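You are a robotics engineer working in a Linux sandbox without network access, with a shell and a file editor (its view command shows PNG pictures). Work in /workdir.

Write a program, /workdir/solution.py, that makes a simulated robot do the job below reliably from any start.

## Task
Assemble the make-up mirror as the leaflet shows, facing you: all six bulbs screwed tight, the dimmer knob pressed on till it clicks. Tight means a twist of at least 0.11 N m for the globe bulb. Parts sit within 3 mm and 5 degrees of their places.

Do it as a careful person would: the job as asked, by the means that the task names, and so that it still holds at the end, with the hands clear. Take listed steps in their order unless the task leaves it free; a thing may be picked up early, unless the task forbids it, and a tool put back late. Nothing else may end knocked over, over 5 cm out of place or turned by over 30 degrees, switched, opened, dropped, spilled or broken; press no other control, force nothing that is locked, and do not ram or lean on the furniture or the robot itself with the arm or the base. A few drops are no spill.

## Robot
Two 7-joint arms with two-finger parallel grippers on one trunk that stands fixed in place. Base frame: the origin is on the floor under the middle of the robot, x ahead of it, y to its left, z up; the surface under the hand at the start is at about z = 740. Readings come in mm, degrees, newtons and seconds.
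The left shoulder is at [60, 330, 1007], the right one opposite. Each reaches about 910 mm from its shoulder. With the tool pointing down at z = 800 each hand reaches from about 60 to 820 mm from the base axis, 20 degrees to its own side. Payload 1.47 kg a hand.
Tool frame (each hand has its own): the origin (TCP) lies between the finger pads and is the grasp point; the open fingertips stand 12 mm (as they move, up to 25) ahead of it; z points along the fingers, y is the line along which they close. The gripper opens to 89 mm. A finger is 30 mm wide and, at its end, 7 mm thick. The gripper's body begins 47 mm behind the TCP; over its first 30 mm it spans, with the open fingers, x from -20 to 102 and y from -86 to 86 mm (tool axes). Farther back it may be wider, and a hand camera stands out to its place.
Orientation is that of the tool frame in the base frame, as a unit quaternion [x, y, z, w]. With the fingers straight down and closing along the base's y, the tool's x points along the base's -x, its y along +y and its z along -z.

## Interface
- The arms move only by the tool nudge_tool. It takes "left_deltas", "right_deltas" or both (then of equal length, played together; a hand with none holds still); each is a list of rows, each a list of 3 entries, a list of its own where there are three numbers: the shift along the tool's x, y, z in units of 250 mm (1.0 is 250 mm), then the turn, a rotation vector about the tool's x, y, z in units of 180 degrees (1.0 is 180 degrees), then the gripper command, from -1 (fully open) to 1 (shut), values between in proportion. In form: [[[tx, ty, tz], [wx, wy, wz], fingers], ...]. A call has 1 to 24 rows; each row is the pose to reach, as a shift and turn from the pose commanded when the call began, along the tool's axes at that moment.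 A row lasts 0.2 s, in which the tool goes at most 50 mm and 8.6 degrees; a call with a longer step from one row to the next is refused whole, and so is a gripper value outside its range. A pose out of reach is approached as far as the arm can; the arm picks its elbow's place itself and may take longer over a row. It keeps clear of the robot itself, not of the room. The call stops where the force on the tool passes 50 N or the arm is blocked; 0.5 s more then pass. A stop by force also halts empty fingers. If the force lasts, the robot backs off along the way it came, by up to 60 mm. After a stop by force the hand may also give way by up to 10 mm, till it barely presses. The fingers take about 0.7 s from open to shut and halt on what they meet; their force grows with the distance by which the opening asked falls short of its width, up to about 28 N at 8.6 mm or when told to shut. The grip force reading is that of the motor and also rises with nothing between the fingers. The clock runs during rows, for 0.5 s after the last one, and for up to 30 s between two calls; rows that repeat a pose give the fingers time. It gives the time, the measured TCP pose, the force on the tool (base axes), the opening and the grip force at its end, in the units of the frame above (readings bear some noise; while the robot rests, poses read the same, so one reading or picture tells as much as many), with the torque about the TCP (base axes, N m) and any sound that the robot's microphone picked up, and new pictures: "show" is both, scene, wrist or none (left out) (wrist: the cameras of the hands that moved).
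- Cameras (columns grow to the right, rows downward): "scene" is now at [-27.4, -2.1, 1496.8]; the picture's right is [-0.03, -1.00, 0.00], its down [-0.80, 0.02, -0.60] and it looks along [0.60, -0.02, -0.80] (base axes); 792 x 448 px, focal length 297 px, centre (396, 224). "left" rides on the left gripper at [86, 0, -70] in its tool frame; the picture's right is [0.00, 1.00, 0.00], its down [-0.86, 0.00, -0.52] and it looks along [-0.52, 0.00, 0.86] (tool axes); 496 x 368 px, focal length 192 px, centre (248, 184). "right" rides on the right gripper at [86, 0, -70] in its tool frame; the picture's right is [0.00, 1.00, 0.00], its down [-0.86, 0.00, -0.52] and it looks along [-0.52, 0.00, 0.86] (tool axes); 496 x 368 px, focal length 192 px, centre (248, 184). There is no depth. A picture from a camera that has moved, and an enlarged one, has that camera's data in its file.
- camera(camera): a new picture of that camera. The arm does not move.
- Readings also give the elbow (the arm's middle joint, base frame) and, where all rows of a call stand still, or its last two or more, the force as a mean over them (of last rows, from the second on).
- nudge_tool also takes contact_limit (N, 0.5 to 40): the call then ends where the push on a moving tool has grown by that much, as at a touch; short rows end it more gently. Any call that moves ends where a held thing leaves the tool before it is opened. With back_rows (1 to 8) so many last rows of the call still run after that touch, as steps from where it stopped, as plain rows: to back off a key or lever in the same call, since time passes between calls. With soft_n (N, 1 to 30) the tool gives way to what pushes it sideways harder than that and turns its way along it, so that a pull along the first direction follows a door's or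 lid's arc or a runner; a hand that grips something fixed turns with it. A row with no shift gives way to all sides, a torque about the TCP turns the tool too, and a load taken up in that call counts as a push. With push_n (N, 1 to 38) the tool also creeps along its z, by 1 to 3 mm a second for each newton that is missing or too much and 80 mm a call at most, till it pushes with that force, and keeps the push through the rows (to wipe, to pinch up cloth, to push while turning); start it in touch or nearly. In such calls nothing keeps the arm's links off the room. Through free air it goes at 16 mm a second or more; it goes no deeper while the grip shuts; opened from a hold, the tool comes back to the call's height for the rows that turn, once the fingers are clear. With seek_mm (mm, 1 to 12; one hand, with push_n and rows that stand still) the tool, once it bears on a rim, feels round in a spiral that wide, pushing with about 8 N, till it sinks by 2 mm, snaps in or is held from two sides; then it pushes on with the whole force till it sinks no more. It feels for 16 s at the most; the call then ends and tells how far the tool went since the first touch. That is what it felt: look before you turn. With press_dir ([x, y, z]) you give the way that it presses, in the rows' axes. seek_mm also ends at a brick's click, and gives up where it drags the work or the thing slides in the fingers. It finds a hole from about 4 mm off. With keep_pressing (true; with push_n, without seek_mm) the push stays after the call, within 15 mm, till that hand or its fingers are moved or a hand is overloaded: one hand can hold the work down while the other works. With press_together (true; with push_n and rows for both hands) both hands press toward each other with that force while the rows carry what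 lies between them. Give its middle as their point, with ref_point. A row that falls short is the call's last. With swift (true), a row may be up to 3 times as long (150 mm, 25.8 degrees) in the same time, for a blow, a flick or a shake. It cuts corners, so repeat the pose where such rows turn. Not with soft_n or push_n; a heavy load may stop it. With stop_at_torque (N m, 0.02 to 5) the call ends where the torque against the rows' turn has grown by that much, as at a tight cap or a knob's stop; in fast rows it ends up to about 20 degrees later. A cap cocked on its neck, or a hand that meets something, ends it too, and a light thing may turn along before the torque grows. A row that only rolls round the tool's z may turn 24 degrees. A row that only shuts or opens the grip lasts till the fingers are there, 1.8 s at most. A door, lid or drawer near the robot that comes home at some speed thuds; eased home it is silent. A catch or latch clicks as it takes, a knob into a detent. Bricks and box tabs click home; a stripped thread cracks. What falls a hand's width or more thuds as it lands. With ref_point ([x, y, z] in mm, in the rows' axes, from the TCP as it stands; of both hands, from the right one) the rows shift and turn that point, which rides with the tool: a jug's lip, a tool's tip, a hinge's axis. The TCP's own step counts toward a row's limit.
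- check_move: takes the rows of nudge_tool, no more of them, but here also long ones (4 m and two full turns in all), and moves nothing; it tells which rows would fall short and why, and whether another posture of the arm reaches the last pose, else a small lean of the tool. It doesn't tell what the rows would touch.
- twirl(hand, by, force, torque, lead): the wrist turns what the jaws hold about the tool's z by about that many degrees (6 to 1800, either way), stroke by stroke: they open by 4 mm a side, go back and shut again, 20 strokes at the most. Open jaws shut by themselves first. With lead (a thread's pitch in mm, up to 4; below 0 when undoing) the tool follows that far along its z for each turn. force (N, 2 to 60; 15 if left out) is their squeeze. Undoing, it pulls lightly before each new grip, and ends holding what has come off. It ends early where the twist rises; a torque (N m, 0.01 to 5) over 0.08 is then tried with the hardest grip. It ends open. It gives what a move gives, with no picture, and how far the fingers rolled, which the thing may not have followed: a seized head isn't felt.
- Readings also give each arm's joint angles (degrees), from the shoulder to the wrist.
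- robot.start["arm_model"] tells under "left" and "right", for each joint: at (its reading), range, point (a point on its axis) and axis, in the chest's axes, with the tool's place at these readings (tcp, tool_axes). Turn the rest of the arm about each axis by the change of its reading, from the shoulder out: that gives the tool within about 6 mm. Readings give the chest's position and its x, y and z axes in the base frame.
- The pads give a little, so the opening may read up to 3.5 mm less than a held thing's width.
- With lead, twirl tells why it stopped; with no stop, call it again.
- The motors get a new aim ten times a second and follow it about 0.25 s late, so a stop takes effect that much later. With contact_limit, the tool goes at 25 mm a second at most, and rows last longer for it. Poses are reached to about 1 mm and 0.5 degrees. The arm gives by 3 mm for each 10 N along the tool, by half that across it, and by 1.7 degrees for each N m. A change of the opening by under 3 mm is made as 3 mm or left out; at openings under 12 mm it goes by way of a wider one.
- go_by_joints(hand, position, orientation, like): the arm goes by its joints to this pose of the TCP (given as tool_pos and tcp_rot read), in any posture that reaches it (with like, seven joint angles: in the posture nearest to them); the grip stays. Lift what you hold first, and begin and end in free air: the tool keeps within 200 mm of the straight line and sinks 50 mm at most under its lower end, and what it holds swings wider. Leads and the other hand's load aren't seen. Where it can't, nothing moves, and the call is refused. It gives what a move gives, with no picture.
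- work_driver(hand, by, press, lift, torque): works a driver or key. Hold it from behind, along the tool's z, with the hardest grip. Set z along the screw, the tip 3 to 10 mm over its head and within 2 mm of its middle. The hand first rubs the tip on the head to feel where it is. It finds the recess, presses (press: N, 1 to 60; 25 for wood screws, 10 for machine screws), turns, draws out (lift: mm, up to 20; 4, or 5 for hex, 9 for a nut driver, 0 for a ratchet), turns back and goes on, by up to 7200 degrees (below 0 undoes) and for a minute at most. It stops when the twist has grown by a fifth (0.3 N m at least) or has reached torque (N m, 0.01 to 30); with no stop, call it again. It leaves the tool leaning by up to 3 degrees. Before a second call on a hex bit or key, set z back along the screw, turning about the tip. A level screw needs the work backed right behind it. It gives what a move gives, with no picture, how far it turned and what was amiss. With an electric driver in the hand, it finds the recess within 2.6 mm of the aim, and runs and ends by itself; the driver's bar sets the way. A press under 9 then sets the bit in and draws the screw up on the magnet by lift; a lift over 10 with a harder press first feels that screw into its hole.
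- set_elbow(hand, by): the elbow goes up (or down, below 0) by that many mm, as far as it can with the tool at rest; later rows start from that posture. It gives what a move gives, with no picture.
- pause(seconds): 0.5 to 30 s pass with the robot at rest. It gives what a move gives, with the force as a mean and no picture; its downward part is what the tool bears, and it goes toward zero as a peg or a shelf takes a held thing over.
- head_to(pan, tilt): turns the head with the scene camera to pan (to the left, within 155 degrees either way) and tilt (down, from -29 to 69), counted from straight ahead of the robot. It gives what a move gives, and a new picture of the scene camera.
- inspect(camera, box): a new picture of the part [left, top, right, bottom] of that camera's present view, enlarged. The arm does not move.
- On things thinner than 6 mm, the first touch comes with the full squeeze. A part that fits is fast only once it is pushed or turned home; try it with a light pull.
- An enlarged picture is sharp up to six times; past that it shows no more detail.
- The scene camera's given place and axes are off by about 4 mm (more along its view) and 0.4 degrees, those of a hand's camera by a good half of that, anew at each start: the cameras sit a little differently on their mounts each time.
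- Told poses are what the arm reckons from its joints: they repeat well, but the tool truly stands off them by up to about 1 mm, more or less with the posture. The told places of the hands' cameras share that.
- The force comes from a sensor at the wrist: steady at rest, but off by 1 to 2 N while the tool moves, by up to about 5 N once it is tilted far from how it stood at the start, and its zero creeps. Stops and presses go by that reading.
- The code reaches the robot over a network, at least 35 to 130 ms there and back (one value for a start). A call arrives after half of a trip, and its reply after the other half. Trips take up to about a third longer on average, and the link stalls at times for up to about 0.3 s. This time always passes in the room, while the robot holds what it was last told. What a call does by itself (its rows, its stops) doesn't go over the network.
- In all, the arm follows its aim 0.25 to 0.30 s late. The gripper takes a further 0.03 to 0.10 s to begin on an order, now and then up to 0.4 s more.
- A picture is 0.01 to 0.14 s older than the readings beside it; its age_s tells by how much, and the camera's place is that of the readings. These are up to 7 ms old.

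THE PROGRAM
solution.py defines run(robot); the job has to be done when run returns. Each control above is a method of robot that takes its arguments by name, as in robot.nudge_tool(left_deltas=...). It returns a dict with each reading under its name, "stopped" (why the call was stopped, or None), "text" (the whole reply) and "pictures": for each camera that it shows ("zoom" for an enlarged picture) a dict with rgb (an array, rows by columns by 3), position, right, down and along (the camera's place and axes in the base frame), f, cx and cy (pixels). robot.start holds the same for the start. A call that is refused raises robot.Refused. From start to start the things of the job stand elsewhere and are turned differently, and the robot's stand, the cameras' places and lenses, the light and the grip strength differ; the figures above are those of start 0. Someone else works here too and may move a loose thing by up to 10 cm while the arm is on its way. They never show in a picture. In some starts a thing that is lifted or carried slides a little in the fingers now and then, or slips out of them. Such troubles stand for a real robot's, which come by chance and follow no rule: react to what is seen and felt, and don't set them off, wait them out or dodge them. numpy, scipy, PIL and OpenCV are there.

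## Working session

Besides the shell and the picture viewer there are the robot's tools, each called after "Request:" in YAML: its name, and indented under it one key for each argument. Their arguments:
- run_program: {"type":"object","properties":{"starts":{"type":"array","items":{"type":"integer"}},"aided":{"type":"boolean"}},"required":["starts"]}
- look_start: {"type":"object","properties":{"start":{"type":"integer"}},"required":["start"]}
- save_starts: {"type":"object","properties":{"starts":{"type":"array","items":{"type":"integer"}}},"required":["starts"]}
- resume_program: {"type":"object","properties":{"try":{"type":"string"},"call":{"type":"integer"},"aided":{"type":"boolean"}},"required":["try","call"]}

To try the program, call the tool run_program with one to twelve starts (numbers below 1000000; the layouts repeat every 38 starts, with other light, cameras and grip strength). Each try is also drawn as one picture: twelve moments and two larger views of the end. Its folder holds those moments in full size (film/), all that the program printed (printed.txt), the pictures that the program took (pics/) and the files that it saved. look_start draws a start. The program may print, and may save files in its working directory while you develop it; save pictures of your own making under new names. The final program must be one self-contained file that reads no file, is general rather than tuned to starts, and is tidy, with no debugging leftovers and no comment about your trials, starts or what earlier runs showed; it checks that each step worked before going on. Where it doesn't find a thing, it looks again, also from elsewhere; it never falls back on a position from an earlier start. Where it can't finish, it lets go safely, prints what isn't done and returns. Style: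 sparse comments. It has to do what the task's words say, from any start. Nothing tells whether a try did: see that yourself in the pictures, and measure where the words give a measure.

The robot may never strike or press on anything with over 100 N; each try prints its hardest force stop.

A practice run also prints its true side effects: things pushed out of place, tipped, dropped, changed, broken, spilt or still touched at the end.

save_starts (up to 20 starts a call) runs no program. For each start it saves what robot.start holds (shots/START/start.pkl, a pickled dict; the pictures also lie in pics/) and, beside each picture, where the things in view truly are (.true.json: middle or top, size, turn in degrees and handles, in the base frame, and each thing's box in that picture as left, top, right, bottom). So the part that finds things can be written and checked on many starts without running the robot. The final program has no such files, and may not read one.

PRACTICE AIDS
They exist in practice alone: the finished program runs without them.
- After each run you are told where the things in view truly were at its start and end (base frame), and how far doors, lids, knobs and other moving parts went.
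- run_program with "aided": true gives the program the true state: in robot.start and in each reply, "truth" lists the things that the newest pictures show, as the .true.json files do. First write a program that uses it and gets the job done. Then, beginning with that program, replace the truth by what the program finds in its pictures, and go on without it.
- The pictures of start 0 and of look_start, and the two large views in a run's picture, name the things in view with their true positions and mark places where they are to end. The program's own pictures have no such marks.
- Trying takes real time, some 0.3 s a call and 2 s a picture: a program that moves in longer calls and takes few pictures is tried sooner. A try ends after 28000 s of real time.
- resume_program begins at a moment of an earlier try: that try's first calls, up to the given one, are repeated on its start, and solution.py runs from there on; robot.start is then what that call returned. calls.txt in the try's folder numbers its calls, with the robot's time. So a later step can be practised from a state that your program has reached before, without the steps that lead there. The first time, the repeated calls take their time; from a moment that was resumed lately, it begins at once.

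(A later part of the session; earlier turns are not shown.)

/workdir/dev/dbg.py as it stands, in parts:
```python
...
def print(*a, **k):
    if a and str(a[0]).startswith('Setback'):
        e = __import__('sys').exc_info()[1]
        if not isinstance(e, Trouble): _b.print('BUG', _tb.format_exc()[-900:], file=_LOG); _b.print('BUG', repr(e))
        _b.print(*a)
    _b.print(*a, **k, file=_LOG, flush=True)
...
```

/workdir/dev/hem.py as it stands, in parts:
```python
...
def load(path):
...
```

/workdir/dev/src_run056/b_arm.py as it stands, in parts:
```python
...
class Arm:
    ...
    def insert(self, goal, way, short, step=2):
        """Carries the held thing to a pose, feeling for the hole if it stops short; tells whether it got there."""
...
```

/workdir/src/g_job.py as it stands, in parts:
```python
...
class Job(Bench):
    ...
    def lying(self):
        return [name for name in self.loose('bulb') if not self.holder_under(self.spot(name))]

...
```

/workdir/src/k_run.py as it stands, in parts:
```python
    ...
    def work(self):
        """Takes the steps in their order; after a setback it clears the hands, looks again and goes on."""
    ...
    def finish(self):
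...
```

Request:
run_program:
  starts: [29,67,105,35,73,72,65,66,69,71,74,75]
  aided: true

```text
start 29: the program ran to its end; ended at 558 s after 373 calls; force stops 0; side effects: none; picture: runs/060_start29/film.png
truly, at the start (base frame, mm): mirror foot middle [675.0, -122.0, 767.0], turned 17.0 degrees; mirror frame middle [445.0, -61.0, 789.0], turned 0.0 degrees; ring dish middle [585.0, 235.0, 761.0], turned -90.0 degrees; dimmer knob middle [626.0, -297.0, 757.0], turned -112.0 degrees; globe bulb middle [484.0, 229.0, 764.0], turned -96.0 degrees; globe bulb middle [423.0, 112.0, 765.0], turned -68.0 degrees; globe bulb middle [658.0, 290.0, 761.0], turned 99.0 degrees; globe bulb middle [299.0, -395.0, 759.0], turned -168.0 degrees; globe bulb middle [506.0, -364.0, 764.0], turned -96.0 degrees; globe bulb middle [602.0, -378.0, 764.0], turned 139.0 degrees; frame rest middle [445.0, -65.0, 756.0], turned -90.0 degrees; grey bulb board middle [555.0, 205.0, 750.0], turned -90.0 degrees; black bulb board middle [555.0, -335.0, 750.0], turned -90.0 degrees
truly, at the end (base frame, mm): mirror foot middle [615.0, -52.0, 767.0], turned -90.0 degrees; mirror frame middle [636.0, -52.0, 913.0], turned -90.0 degrees; ring dish middle [597.0, 7.0, 773.0], turned -39.0 degrees; dimmer knob middle [593.0, -118.0, 770.0], turned -89.0 degrees; globe bulb middle [541.0, 175.0, 778.0], turned 85.0 degrees; globe bulb middle [478.0, 382.0, 756.0], turned -84.0 degrees; globe bulb middle [600.0, 175.0, 778.0], turned -171.0 degrees; globe bulb middle [477.0, -307.0, 778.0], turned -100.0 degrees; globe bulb middle [540.0, -305.0, 778.0], turned -109.0 degrees; globe bulb middle [600.0, -304.0, 778.0], turned 148.0 degrees; black bulb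 board middle [555.0, -335.0, 750.0], turned -90.0 degrees; frame rest middle [445.0, -65.0, 756.0], turned -90.0 degrees; pyjama shorts middle [706.0, -567.0, 774.0], its own corners (two of the hem, then the upper outer ends) [[716.0, -521.0, 741.0], [587.0, -530.0, 741.0], [588.0, -634.0, 745.0], [736.0, -660.0, 742.0]], the middle of its top edge [630.0, -587.0, 741.0], 18% lying open
Setback: the fingers met something by the dish.
setbacks 1 fitted 4 tight 0 cpu 128

start 67: the program ran to its end; ended at 515 s after 323 calls; force stops 0; side effects: none; picture: runs/060_start67/film.png
truly, at the start (base frame, mm): mirror foot middle [675.0, -122.0, 767.0], turned 17.0 degrees; mirror frame middle [445.0, -61.0, 789.0], turned 0.0 degrees; ring dish middle [585.0, 235.0, 761.0], turned -90.0 degrees; dimmer knob middle [626.0, -297.0, 757.0], turned -112.0 degrees; globe bulb middle [484.0, 230.0, 764.0], turned -96.0 degrees; globe bulb middle [423.0, 112.0, 765.0], turned -68.0 degrees; globe bulb middle [658.0, 290.0, 761.0], turned 99.0 degrees; globe bulb middle [299.0, -395.0, 759.0], turned -168.0 degrees; globe bulb middle [507.0, -363.0, 764.0], turned -96.0 degrees; globe bulb middle [602.0, -378.0, 764.0], turned 139.0 degrees; frame rest middle [445.0, -65.0, 756.0], turned -90.0 degrees; grey bulb board middle [555.0, 205.0, 750.0], turned -90.0 degrees; black bulb board middle [555.0, -335.0, 750.0], turned -90.0 degrees; bulb mirror leaflet middle [847.0, 272.0, 873.0], turned -84.0 degrees
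truly, at the end (base frame, mm): mirror foot middle [616.0, -46.0, 767.0], turned -90.0 degrees; mirror frame middle [638.0, -46.0, 913.0], turned -90.0 degrees; ring dish middle [598.0, 14.0, 773.0], turned -120.0 degrees; dimmer knob middle [594.0, -112.0, 770.0], turned -90.0 degrees; globe bulb middle [601.0, 174.0, 778.0], turned 53.0 degrees; globe bulb middle [486.0, 380.0, 756.0], turned -97.0 degrees; globe bulb middle [538.0, 178.0, 778.0], turned 118.0 degrees; globe bulb middle [542.0, -304.0, 778.0], turned -160.0 degrees; globe bulb middle [481.0, -306.0, 778.0], turned -111.0 degrees; globe bulb middle [601.0, -302.0, 778.0], turned 113.0 degrees; black bulb board middle [556.0, -334.0, 750.0], turned -89.0 degrees; frame rest middle [445.0, -65.0, 756.0], turned -90.0 degrees; pyjama shorts middle [706.0, -566.0, 774.0], its own corners (two of the hem, then the upper outer ends) [[716.0, -521.0, 741.0], [587.0, -530.0, 741.0], [588.0, -634.0, 745.0], [736.0, -660.0, 742.0]], the middle of its top edge [630.0, -587.0, 741.0], 18% lying open
setbacks 0 fitted 4 tight 0 cpu 111

start 105: the program ran to its end; ended at 493 s after 328 calls; force stops 0; side effects: none; picture: runs/060_start105/film.png
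truly, at the start (base frame, mm): mirror foot middle [675.0, -122.0, 767.0], turned 17.0 degrees; mirror frame middle [445.0, -61.0, 789.0], turned 0.0 degrees; ring dish middle [585.0, 235.0, 761.0], turned -90.0 degrees; dimmer knob middle [626.0, -297.0, 757.0], turned -112.0 degrees; globe bulb middle [484.0, 229.0, 764.0], turned -96.0 degrees; globe bulb middle [423.0, 112.0, 765.0], turned -68.0 degrees; globe bulb middle [658.0, 290.0, 761.0], turned 99.0 degrees; globe bulb middle [299.0, -395.0, 759.0], turned -168.0 degrees; globe bulb middle [506.0, -364.0, 764.0], turned -96.0 degrees; globe bulb middle [602.0, -378.0, 764.0], turned 139.0 degrees; frame rest middle [445.0, -65.0, 756.0], turned -90.0 degrees; grey bulb board middle [555.0, 205.0, 750.0], turned -90.0 degrees; black bulb board middle [555.0, -335.0, 750.0], turned -90.0 degrees; bulb mirror leaflet middle [847.0, 271.0, 873.0], turned -84.0 degrees
truly, at the end (base frame, mm): mirror foot middle [614.0, -53.0, 767.0], turned -90.0 degrees; mirror frame middle [636.0, -53.0, 913.0], turned -90.0 degrees; ring dish middle [596.0, 6.0, 773.0], turned -139.0 degrees; dimmer knob middle [593.0, -119.0, 770.0], turned -89.0 degrees; globe bulb middle [602.0, 180.0, 778.0], turned 21.0 degrees; globe bulb middle [485.0, 376.0, 756.0], turned -104.0 degrees; globe bulb middle [540.0, 175.0, 778.0], turned 149.0 degrees; globe bulb middle [600.0, -305.0, 778.0], turned -159.0 degrees; globe bulb middle [479.0, -306.0, 778.0], turned -112.0 degrees; globe bulb middle [540.0, -304.0, 778.0], turned -96.0 degrees; black bulb board middle [555.0, -335.0, 750.0], turned -90.0 degrees; frame rest middle [445.0, -65.0, 756.0], turned -90.0 degrees; pyjama shorts middle [706.0, -567.0, 774.0], its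 own corners (two of the hem, then the upper outer ends) [[716.0, -521.0, 741.0], [587.0, -530.0, 741.0], [588.0, -634.0, 745.0], [736.0, -660.0, 742.0]], the middle of its top edge [630.0, -587.0, 741.0], 18% lying open
setbacks 0 fitted 4 tight 0 cpu 111

start 35: the program ran to its end; ended at 460 s after 302 calls; force stops 0; side effects: none; picture: runs/060_start35/film.png
truly, at the start (base frame, mm): mirror foot middle [729.0, -95.0, 767.0], turned 70.0 degrees; mirror frame middle [490.0, -51.0, 789.0], turned -4.0 degrees; ring dish middle [636.0, 240.0, 761.0], turned -97.0 degrees; dimmer knob middle [666.0, -363.0, 757.0], turned 80.0 degrees; globe bulb middle [545.0, 281.0, 764.0], turned 11.0 degrees; globe bulb middle [623.0, 157.0, 767.0], turned -96.0 degrees; globe bulb middle [803.0, 264.0, 756.0], turned -140.0 degrees; globe bulb middle [440.0, -397.0, 756.0], turned 155.0 degrees; globe bulb middle [723.0, -250.0, 756.0], turned 109.0 degrees; globe bulb middle [617.0, -443.0, 759.0], turned -137.0 degrees; frame rest middle [490.0, -55.0, 756.0], turned -94.0 degrees; grey bulb board middle [603.0, 214.0, 750.0], turned -97.0 degrees; black bulb board middle [605.0, -335.0, 750.0], turned -90.0 degrees
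truly, at the end (base frame, mm): mirror foot middle [663.0, -60.0, 767.0], turned -90.0 degrees; mirror frame middle [685.0, -60.0, 913.0], turned -90.0 degrees; ring dish middle [646.0, 0.0, 773.0], turned -27.0 degrees; dimmer knob middle [641.0, -126.0, 770.0], turned -90.0 degrees; globe bulb middle [583.0, 186.0, 778.0], turned 150.0 degrees; globe bulb middle [643.0, 177.0, 778.0], turned 99.0 degrees; globe bulb middle [803.0, 264.0, 756.0], turned -140.0 degrees; globe bulb middle [590.0, -304.0, 778.0], turned 138.0 degrees; globe bulb middle [529.0, -305.0, 778.0], turned -146.0 degrees; globe bulb middle [650.0, -306.0, 778.0], turned -11.0 degrees; black bulb board middle [604.0, -335.0, 750.0], turned -90.0 degrees; frame rest middle [490.0, -55.0, 756.0], turned -94.0 degrees; pyjama shorts middle [756.0, -567.0, 774.0], its own corners (two of the hem, then the upper outer ends) [[766.0, -521.0, 741.0], [637.0, -530.0, 741.0], [638.0, -634.0, 745.0], [786.0, -660.0, 742.0]], the middle of its top edge [680.0, -587.0, 741.0], 18% lying open
setbacks 0 fitted 4 tight 0 cpu 87

start 73: the program ran to its end; ended at 467 s after 292 calls; force stops 0; side effects: none; picture: runs/060_start73/film.png
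truly, at the start (base frame, mm): mirror foot middle [730.0, -94.0, 767.0], turned 70.0 degrees; mirror frame middle [490.0, -51.0, 789.0], turned -4.0 degrees; ring dish middle [636.0, 240.0, 761.0], turned -97.0 degrees; dimmer knob middle [666.0, -363.0, 757.0], turned 80.0 degrees; globe bulb middle [545.0, 281.0, 764.0], turned 11.0 degrees; globe bulb middle [623.0, 157.0, 767.0], turned -96.0 degrees; globe bulb middle [803.0, 264.0, 756.0], turned -140.0 degrees; globe bulb middle [440.0, -397.0, 756.0], turned 155.0 degrees; globe bulb middle [723.0, -249.0, 756.0], turned 109.0 degrees; globe bulb middle [617.0, -443.0, 759.0], turned -137.0 degrees; frame rest middle [490.0, -55.0, 756.0], turned -94.0 degrees; black bulb board middle [605.0, -335.0, 750.0], turned -90.0 degrees; grey bulb board middle [603.0, 214.0, 750.0], turned -97.0 degrees
truly, at the end (base frame, mm): mirror foot middle [663.0, -54.0, 767.0], turned -90.0 degrees; mirror frame middle [685.0, -55.0, 913.0], turned -90.0 degrees; ring dish middle [646.0, 6.0, 773.0], turned -46.0 degrees; dimmer knob middle [641.0, -120.0, 770.0], turned -89.0 degrees; globe bulb middle [583.0, 188.0, 778.0], turned 124.0 degrees; globe bulb middle [643.0, 179.0, 778.0], turned 69.0 degrees; globe bulb middle [803.0, 264.0, 756.0], turned -140.0 degrees; globe bulb middle [590.0, -305.0, 778.0], turned 107.0 degrees; globe bulb middle [533.0, -304.0, 778.0], turned -89.0 degrees; globe bulb middle [649.0, -305.0, 778.0], turned -10.0 degrees; black bulb board middle [604.0, -335.0, 750.0], turned -90.0 degrees; frame rest middle [490.0, -55.0, 756.0], turned -94.0 degrees; pyjama shorts middle [756.0, -566.0, 774.0], its own corners (two of the hem, then the upper outer ends) [[766.0, -521.0, 741.0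], [637.0, -530.0, 741.0], [638.0, -634.0, 745.0], [786.0, -660.0, 742.0]], the middle of its top edge [680.0, -587.0, 741.0], 18% lying open
setbacks 0 fitted 4 tight 0 cpu 81

start 72: the program ran to its end; ended at 427 s after 281 calls; force stops 0; side effects: none; picture: runs/060_start72/film.png
truly, at the start (base frame, mm): mirror foot middle [635.0, -134.0, 767.0], turned 142.0 degrees; mirror frame middle [391.0, -62.0, 789.0], turned -1.0 degrees; ring dish middle [468.0, 252.0, 761.0], turned -70.0 degrees; dimmer knob middle [559.0, -291.0, 758.0], turned 141.0 degrees; globe bulb middle [575.0, 277.0, 764.0], turned -31.0 degrees; globe bulb middle [426.0, 193.0, 764.0], turned 38.0 degrees; globe bulb middle [585.0, 185.0, 764.0], turned 25.0 degrees; globe bulb middle [443.0, -393.0, 765.0], turned -125.0 degrees; globe bulb middle [494.0, -315.0, 778.0], turned -92.0 degrees; globe bulb middle [726.0, -285.0, 756.0], turned 92.0 degrees; frame rest middle [391.0, -66.0, 756.0], turned -91.0 degrees; black bulb board middle [508.0, -345.0, 750.0], turned -92.0 degrees; grey bulb board middle [503.0, 212.0, 750.0], turned -76.0 degrees
truly, at the end (base frame, mm): mirror foot middle [561.0, -40.0, 767.0], turned -90.0 degrees; mirror frame middle [583.0, -40.0, 913.0], turned -90.0 degrees; ring dish middle [543.0, 19.0, 773.0], turned -100.0 degrees; dimmer knob middle [539.0, -106.0, 770.0], turned -90.0 degrees; globe bulb middle [554.0, 194.0, 778.0], turned -39.0 degrees; globe bulb middle [495.0, 179.0, 778.0], turned 124.0 degrees; globe bulb middle [437.0, 166.0, 778.0], turned 98.0 degrees; globe bulb middle [434.0, -311.0, 778.0], turned -110.0 degrees; globe bulb middle [494.0, -315.0, 778.0], turned -92.0 degrees; globe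 bulb middle [554.0, -317.0, 778.0], turned -68.0 degrees; black bulb board middle [508.0, -345.0, 750.0], turned -92.0 degrees; frame rest middle [391.0, -66.0, 756.0], turned -91.0 degrees
setbacks 0 fitted 4 tight 0 cpu 87

start 65: the program ran to its end; ended at 555 s after 369 calls; force stops 0; side effects: none; picture: runs/060_start65/film.png
truly, at the start (base frame, mm): mirror foot middle [664.0, -84.0, 767.0], turned -74.0 degrees; mirror frame middle [445.0, -61.0, 789.0], turned 0.0 degrees; ring dish middle [636.0, 247.0, 761.0], turned 27.0 degrees; dimmer knob middle [439.0, -380.0, 757.0], turned 90.0 degrees; globe bulb middle [502.0, 278.0, 764.0], turned 105.0 degrees; globe bulb middle [515.0, 137.0, 764.0], turned -164.0 degrees; globe bulb middle [695.0, 95.0, 756.0], turned 17.0 degrees; globe bulb middle [478.0, -286.0, 767.0], turned -76.0 degrees; globe bulb middle [486.0, -384.0, 764.0], turned 175.0 degrees; globe bulb middle [543.0, -298.0, 769.0], turned -116.0 degrees; grey bulb board middle [555.0, 205.0, 750.0], turned -90.0 degrees; frame rest middle [445.0, -65.0, 756.0], turned -90.0 degrees; bulb mirror leaflet middle [817.0, 289.0, 873.0], turned -89.0 degrees
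truly, at the end (base frame, mm): mirror foot middle [617.0, -40.0, 767.0], turned -90.0 degrees; mirror frame middle [639.0, -40.0, 913.0], turned -90.0 degrees; ring dish middle [598.0, 19.0, 773.0], turned -3.0 degrees; dimmer knob middle [595.0, -106.0, 770.0], turned -91.0 degrees; globe bulb middle [496.0, 278.0, 764.0], turned 127.0 degrees; globe bulb middle [536.0, 175.0, 778.0], turned 178.0 degrees; globe bulb middle [596.0, 176.0, 778.0], turned -79.0 degrees; globe bulb middle [582.0, -347.0, 778.0], turned 100.0 degrees; globe bulb middle [467.0, -316.0, 778.0], turned -140.0 degrees; globe bulb middle [524.0, -331.0, 778.0], turned 46.0 degrees; black bulb board middle [532.0, -363.0, 750.0], turned -105.0 degrees; frame rest middle [445.0, -65.0, 756.0], turned -90.0 degrees
Setback: a pose was out of reach.
setbacks 1 fitted 4 tight 0 cpu 102

start 66: the program ran to its end; ended at 477 s after 313 calls; force stops 0; side effects: none; picture: runs/060_start66/film.png
truly, at the start (base frame, mm): mirror foot middle [742.0, -130.0, 767.0], turned -46.0 degrees; mirror frame middle [473.0, -73.0, 789.0], turned 5.0 degrees; ring dish middle [669.0, 261.0, 761.0], turned 173.0 degrees; dimmer knob middle [736.0, -277.0, 749.0], turned -72.0 degrees; globe bulb middle [567.0, 247.0, 764.0], turned 8.0 degrees; globe bulb middle [626.0, 234.0, 764.0], turned 93.0 degrees; globe bulb middle [676.0, 156.0, 765.0], turned -160.0 degrees; globe bulb middle [678.0, -319.0, 764.0], turned 65.0 degrees; globe bulb middle [569.0, -426.0, 767.0], turned -35.0 degrees; globe bulb middle [682.0, -387.0, 764.0], turned 172.0 degrees
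truly, at the end (base frame, mm): mirror foot middle [644.0, -47.0, 767.0], turned -90.0 degrees; mirror frame middle [666.0, -47.0, 913.0], turned -90.0 degrees; ring dish middle [626.0, 13.0, 773.0], turned -139.0 degrees; dimmer knob middle [622.0, -113.0, 770.0], turned -90.0 degrees; globe bulb middle [524.0, 185.0, 778.0], turned 106.0 degrees; globe bulb middle [585.0, 186.0, 778.0], turned -159.0 degrees; globe bulb middle [644.0, 183.0, 778.0], turned -18.0 degrees; globe bulb middle [648.0, -313.0, 778.0], turned 85.0 degrees; globe bulb middle [530.0, -331.0, 778.0], turned 162.0 degrees; globe bulb middle [586.0, -325.0, 778.0], turned -149.0 degrees; black bulb board middle [609.0, -349.0, 750.0], turned -81.0 degrees; frame rest middle [474.0, -77.0, 756.0], turned -85.0 degrees; pyjama shorts middle [756.0, -566.0, 774.0], its own corners (two of the hem, then the upper outer ends) [[766.0, -521.0, 741.0], [637.0, -530.0, 741.0], [638.0, -634.0, 745.0], [786.0, -660.0, 742.0]], the middle of its top edge [680.0, -587.0, 741.0], 18% lying open
Setback: the arm was stopped.
setbacks 1 fitted 4 tight 0 cpu 85

start 69: the program ran to its end; ended at 454 s after 301 calls; force stops 0; side effects: none; picture: runs/060_start69/film.png
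truly, at the start (base frame, mm): mirror foot middle [638.0, -73.0, 767.0], turned -11.0 degrees; mirror frame middle [385.0, -32.0, 789.0], turned 1.0 degrees; ring dish middle [489.0, 272.0, 761.0], turned -18.0 degrees; dimmer knob middle [454.0, -279.0, 757.0], turned -75.0 degrees; globe bulb middle [460.0, 302.0, 764.0], turned 43.0 degrees; globe bulb middle [289.0, 157.0, 756.0], turned -74.0 degrees; globe bulb middle [564.0, 204.0, 767.0], turned 150.0 degrees; globe bulb middle [404.0, -305.0, 768.0], turned -172.0 degrees; globe bulb middle [453.0, -347.0, 764.0], turned 29.0 degrees; globe bulb middle [657.0, -376.0, 756.0], turned -145.0 degrees; frame rest middle [385.0, -36.0, 756.0], turned -89.0 degrees; black bulb board middle [499.0, -310.0, 750.0], turned -85.0 degrees; grey bulb board middle [505.0, 255.0, 750.0], turned -90.0 degrees; bulb mirror leaflet middle [792.0, 321.0, 873.0], turned -106.0 degrees
truly, at the end (base frame, mm): mirror foot middle [555.0, -8.0, 767.0], turned -90.0 degrees; mirror frame middle [577.0, -8.0, 913.0], turned -90.0 degrees; ring dish middle [537.0, 52.0, 773.0], turned -49.0 degrees; dimmer knob middle [533.0, -74.0, 770.0], turned -88.0 degrees; globe bulb middle [490.0, 226.0, 778.0], turned -6.0 degrees; globe bulb middle [550.0, 225.0, 778.0], turned 79.0 degrees; globe bulb middle [429.0, 225.0, 778.0], turned 41.0 degrees; globe bulb middle [482.0, -282.0, 778.0], turned 72.0 degrees; globe bulb middle [541.0, -278.0, 778.0], turned 85.0 degrees; globe bulb middle [422.0, -287.0, 778.0], turned -34.0 degrees; black bulb board middle [499.0, -311.0, 750.0], turned -85.0 degrees; frame rest middle [385.0, -37.0, 756.0], turned -89.0 degrees; pyjama shorts middle [656.0, -516.0, 773.0], its own corners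 (two of the hem, then the upper outer ends) [[666.0, -471.0, 741.0], [537.0, -480.0, 741.0], [538.0, -584.0, 745.0], [686.0, -610.0, 742.0]], the middle of its top edge [580.0, -537.0, 741.0], 18% lying open
setbacks 0 fitted 4 tight 0 cpu 90

start 71: the program ran to its end; ended at 398 s after 273 calls; force stops 0; side effects: none; picture: runs/060_start71/film.png
truly, at the start (base frame, mm): mirror foot middle [655.0, -125.0, 767.0], turned 108.0 degrees; mirror frame middle [406.0, -61.0, 789.0], turned 3.0 degrees; ring dish middle [535.0, 235.0, 761.0], turned -90.0 degrees; dimmer knob middle [568.0, -386.0, 757.0], turned 175.0 degrees; globe bulb middle [437.0, 269.0, 764.0], turned 5.0 degrees; globe bulb middle [625.0, 192.0, 761.0], turned 56.0 degrees; globe bulb middle [509.0, 151.0, 764.0], turned 12.0 degrees; globe bulb middle [427.0, -271.0, 768.0], turned -98.0 degrees; globe bulb middle [373.0, -298.0, 756.0], turned -23.0 degrees; globe bulb middle [541.0, -333.0, 764.0], turned -44.0 degrees; frame rest middle [406.0, -65.0, 756.0], turned -87.0 degrees; grey bulb board middle [505.0, 205.0, 750.0], turned -90.0 degrees; black bulb board middle [505.0, -335.0, 750.0], turned -90.0 degrees
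truly, at the end (base frame, mm): mirror foot middle [574.0, -35.0, 767.0], turned -90.0 degrees; mirror frame middle [596.0, -35.0, 913.0], turned -90.0 degrees; ring dish middle [556.0, 25.0, 773.0], turned -120.0 degrees; dimmer knob middle [552.0, -101.0, 770.0], turned -89.0 degrees; globe bulb middle [550.0, 176.0, 778.0], turned -30.0 degrees; globe bulb middle [625.0, 194.0, 760.0], turned 60.0 degrees; globe bulb middle [490.0, 174.0, 778.0], turned 107.0 degrees; globe bulb middle [430.0, -307.0, 778.0], turned -123.0 degrees; globe bulb middle [551.0, -307.0, 778.0], turned 84.0 degrees; globe bulb middle [489.0, -307.0, 778.0], turned -108.0 degrees; black bulb board middle [505.0, -336.0, 750.0], turned -90.0 degrees; frame rest middle [406.0, -66.0, 756.0], turned -87.0 degrees; grey bulb board middle [505.0, 205.0, 750.0], turned -90.0 degrees
setbacks 0 fitted 4 tight 0 cpu 82

start 74: the program ran to its end; ended at 528 s after 357 calls; force stops 0; side effects: none; picture: runs/060_start74/film.png
truly, at the start (base frame, mm): mirror foot middle [731.0, 2.0, 767.0], turned -83.0 degrees; mirror frame middle [484.0, 26.0, 789.0], turned 2.0 degrees; ring dish middle [599.0, 348.0, 761.0], turned 87.0 degrees; dimmer knob middle [512.0, -267.0, 757.0], turned 64.0 degrees; globe bulb middle [560.0, 257.0, 768.0], turned 46.0 degrees; globe bulb middle [725.0, 233.0, 761.0], turned -60.0 degrees; globe bulb middle [687.0, 411.0, 756.0], turned 103.0 degrees; globe bulb middle [507.0, -193.0, 764.0], turned -107.0 degrees; globe bulb middle [729.0, -185.0, 759.0], turned 48.0 degrees; globe bulb middle [630.0, -294.0, 765.0], turned -149.0 degrees; grey bulb board middle [605.0, 305.0, 750.0], turned -90.0 degrees; frame rest middle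 [484.0, 22.0, 756.0], turned -88.0 degrees; black bulb board middle [605.0, -235.0, 750.0], turned -90.0 degrees
truly, at the end (base frame, mm): mirror foot middle [651.0, 20.0, 767.0], turned -89.0 degrees; mirror frame middle [674.0, 20.0, 913.0], turned -89.0 degrees; ring dish middle [634.0, 80.0, 773.0], turned 78.0 degrees; dimmer knob middle [630.0, -46.0, 770.0], turned -91.0 degrees; globe bulb middle [530.0, 276.0, 778.0], turned 13.0 degrees; globe bulb middle [591.0, 276.0, 778.0], turned -127.0 degrees; globe bulb middle [650.0, 276.0, 778.0], turned 57.0 degrees; globe bulb middle [589.0, -206.0, 778.0], turned -92.0 degrees; globe bulb middle [645.0, -202.0, 778.0], turned -160.0 degrees; globe bulb middle [529.0, -208.0, 778.0], turned -93.0 degrees; black bulb board middle [605.0, -236.0, 750.0], turned -90.0 degrees; frame rest middle [484.0, 22.0, 756.0], turned -88.0 degrees; pyjama shorts middle [756.0, -467.0, 774.0], its own corners (two of the hem, then the upper outer ends) [[766.0, -421.0, 741.0], [637.0, -430.0, 741.0], [638.0, -534.0, 745.0], [786.0, -560.0, 742.0]], the middle of its top edge [680.0, -487.0, 741.0], 18% lying open
setbacks 0 fitted 4 tight 0 cpu 88

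start 75: the program ran to its end; ended at 565 s after 355 calls; force stops 0; side effects: none; picture: runs/060_start75/film.png
truly, at the start (base frame, mm): mirror foot middle [633.0, 74.0, 767.0], turned 79.0 degrees; mirror frame middle [383.0, 68.0, 789.0], turned 1.0 degrees; ring dish middle [535.0, 385.0, 761.0], turned -90.0 degrees; dimmer knob middle [422.0, -237.0, 757.0], turned 64.0 degrees; globe bulb middle [540.0, 260.0, 765.0], turned -85.0 degrees; globe bulb middle [458.0, 390.0, 764.0], turned -69.0 degrees; globe bulb middle [692.0, 263.0, 759.0], turned 170.0 degrees; globe bulb middle [540.0, -270.0, 761.0], turned -83.0 degrees; globe bulb middle [527.0, -48.0, 759.0], turned -20.0 degrees; globe bulb middle [511.0, -191.0, 767.0], turned -17.0 degrees; grey bulb board middle [505.0, 355.0, 750.0], turned -90.0 degrees; frame rest middle [383.0, 64.0, 756.0], turned -89.0 degrees; black bulb board middle [505.0, -185.0, 750.0], turned -90.0 degrees; bulb mirror leaflet middle [813.0, 419.0, 873.0], turned -94.0 degrees
truly, at the end (base frame, mm): mirror foot middle [553.0, 60.0, 767.0], turned -90.0 degrees; mirror frame middle [575.0, 61.0, 913.0], turned -90.0 degrees; ring dish middle [536.0, 121.0, 773.0], turned -140.0 degrees; dimmer knob middle [530.0, -5.0, 770.0], turned -91.0 degrees; globe bulb middle [430.0, 325.0, 778.0], turned -49.0 degrees; globe bulb middle [550.0, 323.0, 778.0], turned -25.0 degrees; globe bulb middle [489.0, 324.0, 778.0], turned 152.0 degrees; globe bulb middle [490.0, -153.0, 778.0], turned -132.0 degrees; globe bulb middle [429.0, -152.0, 778.0], turned -15.0 degrees; globe bulb middle [549.0, -152.0, 778.0], turned -117.0 degrees; black bulb board middle [505.0, -183.0, 750.0], turned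 -90.0 degrees; frame rest middle [383.0, 64.0, 756.0], turned -89.0 degrees; pyjama shorts middle [656.0, -417.0, 774.0], its own corners (two of the hem, then the upper outer ends) [[666.0, -371.0, 741.0], [537.0, -380.0, 741.0], [538.0, -484.0, 745.0], [686.0, -510.0, 742.0]], the middle of its top edge [580.0, -437.0, 741.0], 18% lying open
setbacks 0 fitted 4 tight 0 cpu 101
```

```bash
cd /workdir; cp -r src dev/src_run060; for s in 65 66; do echo == $s; grep -n -B9 -A7 "^Setback" runs/060_start$s/log.txt | cut -c1-260 | head -24; done; for s in 35 73; do grep -n "!!\|shift_bulb" runs/060_start$s/log.txt; ls runs/060_start$s | grep state | tr '\n' ' '; done; grep -n -A22 ">> shift_bulb" runs/060_start67/log.txt | cut -c1-170
```

```text
== 65
417-    frame at [443.9 -10.5 985.3] err [-1.1 1.5 0.3] yaw -89.8/-90.0 tilt 90.6/91 (#332)
418-   check_frame: grasp [0.6 93.1 0.6] [89.4 -0.5 -0.3]
419-#333 t=501.4 nudg16 R  p=[450.6 -163.2 1062.6] F=[0.6 0.5 0.2] T=[-0.06 0.00 0.08] op=45.2 q=[-9 -1 -4 135 80 99 45] 
420-#334 t=505.8 nudg17 R contact_limit=6 p=[450.4 -71.8 1061.7] F=[0.5 0.4 0.1] T=[-0.04 0.00 0.06] op=45.2 q=[-1 -2 3 137 91 89 45] 
421-#335 t=507.1 nudg1 R  p=[450.7 -72.0 1061.8] F=[1.2 0.4 0.1] T=[-0.04 0.08 0.03] op=20.0 q=[-1 -2 3 137 91 89 45] 
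422-#336 t=508.1 nudg1 L  p=[450.6 -10.4 1108.1] F=[-0.2 -0.1 0.3] T=[0.01 -0.01 -0.01] op=49.6 q=[162 -46 -80 80 -47 104 -19] 
423-#337 t=509.5 nudg4 L  p=[450.5 -10.0 1188.6] F=[0.7 -0.5 -0.2] T=[0.06 0.11 0.00] op=49.6 q=[176 -37 -92 57 -41 115 -27] left hand out of reach, approached as far as the arm can: row 4 (row 4: joint 1 at its end (1 is at the shoulder); short by 4.0 mm and 
424-!! hand_over: a pose was out of reach
425-!! install_frame: a pose was out of reach
426:Setback: a pose was out of reach.
427->> clear_hand left
428->> clear_hand right
429-#338 t=511.1 nudg1 R  p=[450.4 -71.7 1061.7] F=[0.4 0.5 0.0] T=[-0.33 0.00 0.05] op=20.0 q=[-1 -3 3 137 90 88 45] 
430-#339 t=513.4 nudg4 R contact_limit=15 p=[450.4 -71.8 1102.1] F=[0.4 0.6 -5.1] T=[-0.31 0.00 0.05] op=20.0 q=[-1 -7 3 135 90 89 51] 
431->> survey
432-#340 t=514.9 go_b L like=[139 -38 -74 72 -33 110 -22] off=2 p=[477.0 120.0 1202.8] F=[-0.2 -0.4 0.3] T=[0.04 -0.01 -0.01] op=49.6 q=[138 -36 -75 72 -31 109 -23] 
433-#341 t=516.5 go_b L like=[102 -39 -55 86 -25 106 -16] off=2 p=[447.7 231.3 1220.7] F=[-0.2 -0.6 0.1] T=[0.09 0.00 0.00] op=49.6 q=[100 -37 -55 87 -23 105 -17] 
== 66
68-#61 t=82.8 nudg1 L  p=[741.3 -87.1 816.0] F=[-0.2 0.3 0.4] T=[0.00 -0.01 0.00] op=44.7 q=[14 60 23 78 -3 2 -25] 
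69-#62 t=85.0 nudg8 L contact_limit=5 p=[755.2 -105.3 789.0] F=[-0.3 0.3 0.2] T=[-0.02 -0.02 0.00] op=44.7 q=[18 67 20 67 -3 4 -24] 
70-#63 t=86.1 nudg1 L  p=[756.4 -103.6 789.4] F=[-0.4 3.3 1.3] T=[0.21 0.00 -0.64] op=34.0 q=[18 67 20 67 -3 5 -24] 
71-   grasp [-29.7 29.4 41.4] axis [0.72 -0.00 -0.70] tool [0.50 -0.51 -0.70]
72-#64 t=87.3 nudg3 L  p=[755.3 -105.5 792.7] F=[-0.4 0.0 -10.8] T=[0.24 -0.18 0.02] op=34.0 q=[19 66 20 67 -2 6 -23] 
73-#65 t=89.7 nudg9 L  p=[678.4 -41.2 812.0] F=[2.8 -6.1 2.8] T=[-0.16 -0.30 0.70] op=36.3 q=[-17 70 58 81 -13 33 -73] 
74-#66 t=90.6 nudg1 L  p=[678.4 -41.1 812.1] F=[4.8 -5.5 20.3] T=[-0.08 0.04 0.54] op=36.3 q=[-16 70 58 81 -13 33 -72] 
75-#67 t=94.3 nudg13 L  p=[679.5 -41.3 811.5] F=[-3.4 2.0 -1.6] T=[0.08 0.23 0.20] op=36.8 q=[-16 70 58 79 -12 35 -73] stops so far: 1 | stopped in row 13 (left hand): the arm was blocked; the commanded pose is now the measured one
76-!! turn_foot: the arm was stopped
77:Setback: the arm was stopped.
78->> clear_hand left
79-#68 t=95.1 nudg1 L  p=[679.6 -41.3 811.5] F=[-3.7 0.8 -2.7] T=[0.03 -0.02 0.28] op=36.8 q=[-16 70 58 79 -12 35 -73] stops so far: 1
80->> set_down left
81-#69 t=96.2 nudg15 L contact_limit=2.5 p=[679.6 -41.2 811.5] F=[-3.2 0.8 -3.5] T=[0.02 0.01 0.16] op=36.8 q=[-16 70 58 80 -12 35 -73] stops so far: 1 | stopped in row 2 (left hand): the force on the tool changed by as much as was asked; the commanded pose no
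82-#70 t=97.6 nudg1 L  p=[679.9 -41.2 812.0] F=[-0.5 0.2 0.1] T=[0.00 -0.05 0.05] op=46.4 q=[-16 70 58 80 -12 35 -73] stops so far: 1
83->> clear_hand right
84->> survey
178:!! stand_bulb: a bulb is hemmed in
235:!! stand_bulb: a bulb is hemmed in
332:!! stand_bulb: a bulb is hemmed in
state_c117.pkl state_c143.pkl state_c302.pkl state_c55.pkl state_c91.pkl 180:!! stand_bulb: a bulb is hemmed in
230:!! stand_bulb: a bulb is hemmed in
323:!! stand_bulb: a bulb is hemmed in
state_c118.pkl state_c145.pkl state_c292.pkl state_c55.pkl state_c91.pkl 338:>> shift_bulb left bulb 19
339->> take left bulb 19
340-#270 t=427.0 go_b L like=[4 -20 6 131 -0 69 28] off=1 p=[428.4 269.4 1001.3] F=[-0.1 0.0 -0.1] T=[0.00 -0.02 -0.01] op=51.1 q=[4 -20 6 131 -0 69 28] 
341-#271 t=428.4 go_b L like=[16 3 12 132 -1 46 56] off=6 p=[449.1 124.5 866.3] F=[0.2 0.0 -0.3] T=[-0.01 0.02 0.00] op=51.1 q=[10 3 18 132 -1 46 56] 
342-#272 t=430.2 nudg2 L  p=[449.0 125.0 865.1] F=[0.2 0.0 -0.2] T=[0.00 0.02 0.00] op=25.2 q=[10 3 18 132 -1 45 56] 
343-#274 t=431.3 nudg1 L  p=[448.2 125.4 827.2] F=[0.3 -0.4 -0.2] T=[0.05 0.03 0.00] op=25.2 q=[10 7 18 134 -3 39 58] 
344-#275 t=433.6 nudg8 L contact_limit=5 p=[449.3 125.4 794.7] F=[-0.2 -0.2 -0.1] T=[0.03 -0.03 0.00] op=25.2 q=[16 12 12 135 -4 34 58] 
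345-#276 t=434.6 nudg1 L  p=[449.2 125.5 794.6] F=[-0.1 -0.1 0.0] T=[0.02 -0.02 -0.01] op=13.3 q=[16 12 12 135 -4 34 58] 
346-   grasp [-38.7 -0.2 36.7] axis [0.85 0.00 -0.53] tool [0.00 -0.00 -1.00]
347-#277 t=436.3 nudg5 L  p=[459.2 135.3 850.2] F=[0.3 0.0 -0.3] T=[0.00 0.02 0.00] op=13.3 q=[14 5 12 132 -1 43 55] 
348-#278 t=440.1 nudg7 L  p=[500.0 382.1 848.2] F=[-0.2 -0.1 -0.6] T=[0.03 -0.03 -0.01] op=13.3 q=[-0 13 -1 120 -14 60 14] 
349-#279 t=441.4 nudg3 L  p=[500.5 381.0 796.0] F=[0.0 -0.3 -0.2] T=[0.04 -0.01 0.00] op=13.3 q=[-0 19 -1 122 -15 52 16] 
350-#280 t=443.5 nudg7 L contact_limit=2.5 p=[500.4 381.3 786.4] F=[-0.3 -0.4 0.9] T=[0.07 0.05 -0.01] op=13.3 q=[-0 20 -1 122 -15 51 16] 
351-#281 t=444.6 nudg1 L  p=[500.5 381.4 785.3] F=[-0.1 -0.4 -0.1] T=[0.05 -0.03 -0.02] op=24.8 q=[-0 20 -1 122 -15 51 16] 
352-#282 t=445.9 nudg3 L  p=[514.7 367.7 847.7] F=[0.1 -0.1 -0.3] T=[0.02 0.02 -0.01] op=24.8 q=[1 15 -0 117 -14 61 15] 
353->> look_round left
354-#283 t=449.4 nudg10 L  p=[440.6 350.3 904.3] F=[0.0 0.1 -0.2] T=[0.01 -0.01 0.01] op=88.9 q=[3 -16 8 148 -40 48 106] 
355-    bulb 19 at [485.9 379.7 757.0] err [-0.1 -0.3 1.0] yaw -88.6/-97.0 tilt 69.5/69 (#285)
356->> stand_bulb left bulb 19
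357-!! stand_bulb: a bulb is hemmed in
358->> raise_frame left
359-#286 t=452.9 go_b L like=[27 -17 -17 147 -17 46 116] off=1 p=[431.7 285.4 899.7] F=[0.2 0.2 -0.1] T=[-0.04 0.02 0.00] op=88.9 q=[26 -17 -16 147 -17 46 116] 
360-#287 t=454.3 go_b L like=[52 -19 -42 145 6 44 126] off=4 p=[427.7 217.6 904.3] F=[0.1 0.5 -0.2] T=[-0.09 0.00 -0.01] op=88.9 q=[48 -18 -38 146 8 44 125] 
```

```bash
cd /workdir; sed -n '50,67p;84,125p' runs/060_start66/log.txt | cut -c1-190 | grep -v "bulb [0-9]\|go_b"; sed -n 1,62p src/h_foot.py; python3 - <<'EOF'
import sys; sys.path.insert(0,'dev')
import glob
from PIL import Image
F = sorted(glob.glob('runs/060_start66/film/*')); print([f.split('/')[-1] for f in F])
EOF
```

```text
    frame at [473.2 -72.9 789.0] err [0.2 0.1 -0.0] yaw 5.1/5.0 tilt 0.0/0 (#54)
    foot at [741.9 -130.6 766.9] err [-0.1 -0.6 -0.1] yaw -46.1/-46.0 tilt 0.0/0 (#54)
    knob at [721.6 -272.5 749.0] err [-14.4 4.5 -0.0] yaw 0.0/-72.0 tilt 0.0/0 (#54)
    dish at [669.2 259.7 761.0] err [0.2 -1.3 -0.0] yaw 0.0/173.0 tilt 0.0/0 (#54)
== saved c54 at call 54
>> turn_foot
>> take left foot
#59 t=81.7 nudg2 L  p=[720.4 -68.2 840.4] F=[-0.2 0.3 0.2] T=[0.00 0.01 0.00] op=44.7 q=[11 52 24 88 -2 0 -25] 
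>> survey
    frame at [473.3 -72.9 789.0] err [0.3 0.1 -0.0] yaw 5.1/5.0 tilt 0.0/0 (#82)
    knob at [722.0 -272.3 749.0] err [-14.0 4.7 -0.0] yaw -0.0/-72.0 tilt 0.0/0 (#82)
    dish at [669.1 259.8 761.0] err [0.1 -1.2 -0.0] yaw -0.0/173.0 tilt 0.0/0 (#82)
    foot at [649.1 -62.4 767.0] err [0.1 -0.4 -0.0] yaw -78.4/-78.0 tilt 0.0/0 (#82)
== saved c82 at call 82
>> turn_foot
>> take left foot
#87 t=118.1 nudg2 L  p=[664.3 1.4 841.1] F=[-0.4 0.1 0.0] T=[0.00 -0.04 0.04] op=43.7 q=[21 40 -0 92 67 42 72] stops so far: 1
#89 t=119.2 nudg1 L  p=[672.6 -24.8 814.9] F=[0.0 0.0 0.4] T=[0.04 -0.01 0.01] op=43.7 q=[22 45 1 87 68 39 72] stops so far: 1
#90 t=121.5 nudg8 L contact_limit=5 p=[675.1 -50.9 789.5] F=[-0.5 0.1 0.1] T=[0.01 -0.05 0.06] op=43.7 q=[24 51 2 82 68 38 73] stops so far: 1
#91 t=122.7 nudg1 L  p=[675.7 -49.6 789.7] F=[2.5 0.4 0.2] T=[-0.19 -0.38 -0.12] op=34.0 q=[24 50 2 82 68 38 73] stops so far: 1
   grasp [30.9 -28.5 40.9] axis [-0.72 -0.00 -0.69] tool [0.15 -0.70 -0.69]
#92 t=124.4 nudg3 L  p=[675.0 -50.4 797.0] F=[-0.7 0.2 -11.4] T=[0.07 -0.33 0.04] op=34.0 q=[24 50 1 82 67 38 74] stops so far: 1
#93 t=125.7 nudg3 L  p=[673.3 -40.5 800.1] F=[-0.4 0.1 -10.8] T=[0.07 -0.32 0.05] op=34.0 q=[21 52 1 76 60 50 71] stops so far: 1
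#94 t=126.5 nudg1 L  p=[673.3 -41.2 798.1] F=[-0.3 -0.1 -10.7] T=[0.07 -0.32 0.04] op=34.0 q=[21 53 1 76 60 50 71] stops so far: 1
#95 t=128.3 nudg6 L  p=[672.7 -40.2 790.5] F=[0.7 -0.1 -8.2] T=[0.31 -0.15 -0.05] op=34.0 q=[21 54 1 76 60 49 70] stops so far: 1
#96 t=130.2 nudg1 L  p=[672.1 -40.9 789.1] F=[-0.4 0.1 0.0] T=[0.00 -0.04 0.04] op=47.7 q=[21 54 1 76 60 49 70] stops so far: 1
#97 t=131.6 nudg3 L  p=[672.7 6.1 834.4] F=[-0.4 0.0 0.3] T=[0.03 -0.04 0.04] op=47.7 q=[17 46 -0 82 59 54 70] stops so far: 1
>> look_at_foot left
#98 t=136.3 nudg16 L  p=[606.3 -46.8 884.6] F=[-0.5 0.1 0.0] T=[-0.01 -0.05 0.00] op=88.4 q=[60 30 -25 104 -14 24 49] stops so far: 1
    foot at [644.5 -47.1 767.0] err [0.5 -0.1 -0.0] yaw -89.9/-90.0 tilt 0.0/0 (#99)
== saved c99 at call 99
>> install_knob

    # -- 1: the foot

    def foot_goal(self, ignored=()):
        """A clear place near the robot where the foot, with the frame in it, faces the robot."""
        rest = self.spot('rest')
        poses = np.array([flat(rest[0] + x, self.table[1] + y, TABLE, -90)
                          for x in range(150, 330, 5) for y in range(-90, 91, 10)])
        frame = as_balls([(SEATS['frame'] @ S, half, r) for S, half, r in SHAPES['frame'][:1]])
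        body, bulbs = np.vstack([as_balls(SHAPES['foot']), frame]), set(self.lying()) - set(ignored)
        gaps = self.room.hand_clearance(poses, body, ('foot', 'table', *self.fitted, *ignored))
        elbow_room = self.room.hand_clearance(poses, body, set(self.room.things) - bulbs)
        x, y = poses[:, 0, 3], poses[:, 1, 3]
        cost = (x / 8 + np.abs(y) / 60 + (y - self.table[1]) ** 2 / 2500
                + np.maximum(0, 13 - gaps) * 2 + np.maximum(0, 50 - elbow_room) / 8)
        return poses[np.argmin(cost)]

    def foot_path(self, A, B):
        """A cost and poses that carry the foot from A to B, as low as can be."""
        body, swing = as_balls(SHAPES['foot']), wrap(yaw_of(B) - yaw_of(A))
        middle = (A[:3, 3] + B[:3, 3]) / 2
        turning = sorted((middle + (x, y, 0) for x in range(-30, 91, 20) for y in range(-90, 91, 30)),
                         key=lambda p: norm(p - A[:3, 3]) + norm(p - B[:3, 3]))
        for height in (9, 24, 80):
            up = shift(0, 0, height)
            for point in [None] + turning:
                turns = [] if point is None else [flat(*point, yaw_of(A) + swing * s) for s in (0, .5, 1)]
                path = [up @ T for T in (A, *turns, B)]
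                gaps = self.room.hand_clearance(path[:1] + between(path, 15, 6), body, ('foot', 'table', *self.fitted))
                ramp = np.arange(len(gaps)) * 1.5 - .5
                if (gaps > np.minimum(7, np.minimum(gaps[0] + ramp, gaps[-1] + ramp[::-1]))).all():
                    return height / 4 + len(gaps) / 10, path + [B]
        return np.inf, [B]

    def foot_paths(self, A, goal):
        """(cost, path) for carrying the foot to its goal or a part of the way."""
        body, swing = as_balls(SHAPES['foot']), wrap(yaw_of(goal) - yaw_of(A))
        ends = [(0, goal)]
        for share in (.7, .5, .3, 0):
            stops = np.array([shift(x, y, 0) @ goal @ turn(Z, (share - 1) * swing)
                              for x in range(0, 91, 10) for y in range(-60, 61, 20)])
            stops = stops[self.room.hand_clearance(stops, body, ('foot', 'table', *self.fitted)) > 10]
            nearest = stops[np.argsort(norm(stops[:, :3, 3] - goal[:3, 3]))[:1]]
            ends += [(15 + abs(swing) * (1 - share) / 8, B) for B in nearest
                     if abs(swing) * share > 15 or norm(B[:3, 3] - A[:3, 3]) > 30]
        return [(base + cost, path) for base, B in ends for cost, path in [self.foot_path(A, B)]]

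    def take_foot(self, goal):
        """Grips the foot's block, across it or by its ends; gives the arm and the way to carry it."""
        A, tries = self.places['foot'], []
        paths = self.foot_paths(A, goal)
        for size, across, base in ((33.5, 0, 0), (65.5, 90, 6)):
            back = shift(0, 0, 12 - tip_depth(size))
            grasps = [(base + tilt / 15, leaning(SLOT - (15 - tilt / 9) * Z, tilt, across + toward, roll) @ back)
                      for tilt in (0, 12, 24, 36, 46) for toward in (0, 180)[:2 if tilt else 1] for roll in (0, 180)]
            tries += [(arm, size, [(c + cost + arm.strain(np.array(path) @ G).max(), G, path)
                                   for c, G in grasps for cost, path in paths]) for arm in self.arms]
        for arm, size, moves in sorted(tries, key=lambda t: min(cost + t[0].strain(A @ G) for cost, G, _ in t[2])):
            arm.other.park()
            try:
                return arm, moves[self.take(arm, 'foot', moves, size, follow_foot, 105)][2]
            except Cramped:
['00_0s.png', '01_24s.png', '02_49s.png', '03_76s.png', '04_100s.png', '05_130s.png', '06_164s.png', '07_209s.png', '08_259s.png', '09_323s.png', '10_399s.png', '11_477s.png']
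```

```bash
cd /workdir; cat > dev/h3.py <<'EOF'
exec(open('/workdir/dev/hem.py').read().split("if __name__ == '__main__':\n    ims")[0])
for p in sys.argv[1:]:
    job = load(p); t = time.time(); W.frame = job.places['frame']
    try: job.work(); job.finish()
    except BaseException as e: traceback.print_exc()
    print(p, ' '.join(W.log), job.robot.notes, job.lying(), round(time.time() - t))
EOF
(STOP= python3 dev/h3.py runs/060_start35/state_c302.pkl runs/060_start67/state_c323.pkl & STOP= python3 dev/h3.py runs/060_start73/state_c292.pkl runs/060_start71/state_c273.pkl; wait) 2>&1 | cut -c1-400
```

```text
Setback: 'NoneType' object has no attribute 'overview'.
Setback: 'NoneType' object has no attribute 'overview'.
Setback: 'NoneType' object has no attribute 'overview'.
Setback: 'NoneType' object has no attribute 'overview'.
Setback: 'NoneType' object has no attribute 'overview'.
Setback: 'NoneType' object has no attribute 'overview'.
Not done: the frame may lean in its slot.
runs/060_start73/state_c292.pkl lB | lB k4:135 lB k2:300 lB k0:300 rB k5:135 rB k3:300 rB k1:300 [] [] 26
Setback: 'NoneType' object has no attribute 'overview'.
Setback: 'NoneType' object has no attribute 'overview'.
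Setback: 'NoneType' object has no attribute 'overview'.
Setback: 'NoneType' object has no attribute 'overview'.
Setback: 'NoneType' object has no attribute 'overview'.
Setback: 'NoneType' object has no attribute 'overview'.
Not done: the frame may lean in its slot.
runs/060_start71/state_c273.pkl lB | lB k4:135 lB k2:300 lB k0:300 rB k5:165 rB k3:300 rB k1:300 [] [] 28
Setback: 'NoneType' object has no attribute 'overview'.
Setback: 'NoneType' object has no attribute 'overview'.
Setback: 'NoneType' object has no attribute 'overview'.
Setback: 'NoneType' object has no attribute 'overview'.
Setback: 'NoneType' object has no attribute 'overview'.
Setback: 'NoneType' object has no attribute 'overview'.
Not done: the frame may lean in its slot.
runs/060_start35/state_c302.pkl lB | lB k4:165 lB k2:300 lB k0:300 rB k5:135 rB k3:300 rB k1:300 [] [] 32
Setback: 'NoneType' object has no attribute 'overview'.
Setback: 'NoneType' object has no attribute 'overview'.
Setback: 'NoneType' object has no attribute 'overview'.
Setback: 'NoneType' object has no attribute 'overview'.
Setback: 'NoneType' object has no attribute 'overview'.
Setback: 'NoneType' object has no attribute 'overview'.
Not done: the frame may lean in its slot.
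runs/060_start67/state_c323.pkl lB | lB k4:135 lB k2:300 lB k0:300 rB k5:135 rB k3:300 rB k1:300 [] [] 28
```

```bash
cd /workdir; cat src/*.py > solution.py; python3 -m py_compile solution.py && echo ok; awk 'length>120' solution.py | wc -l; grep -c -i -E "truth|pickle|open\(" solution.py; cp solution.py dev/final_v2.py; diff dev/final_v1.py dev/final_v2.py | grep -c '^[<>]'
```

```text
ok
0
0
104
```

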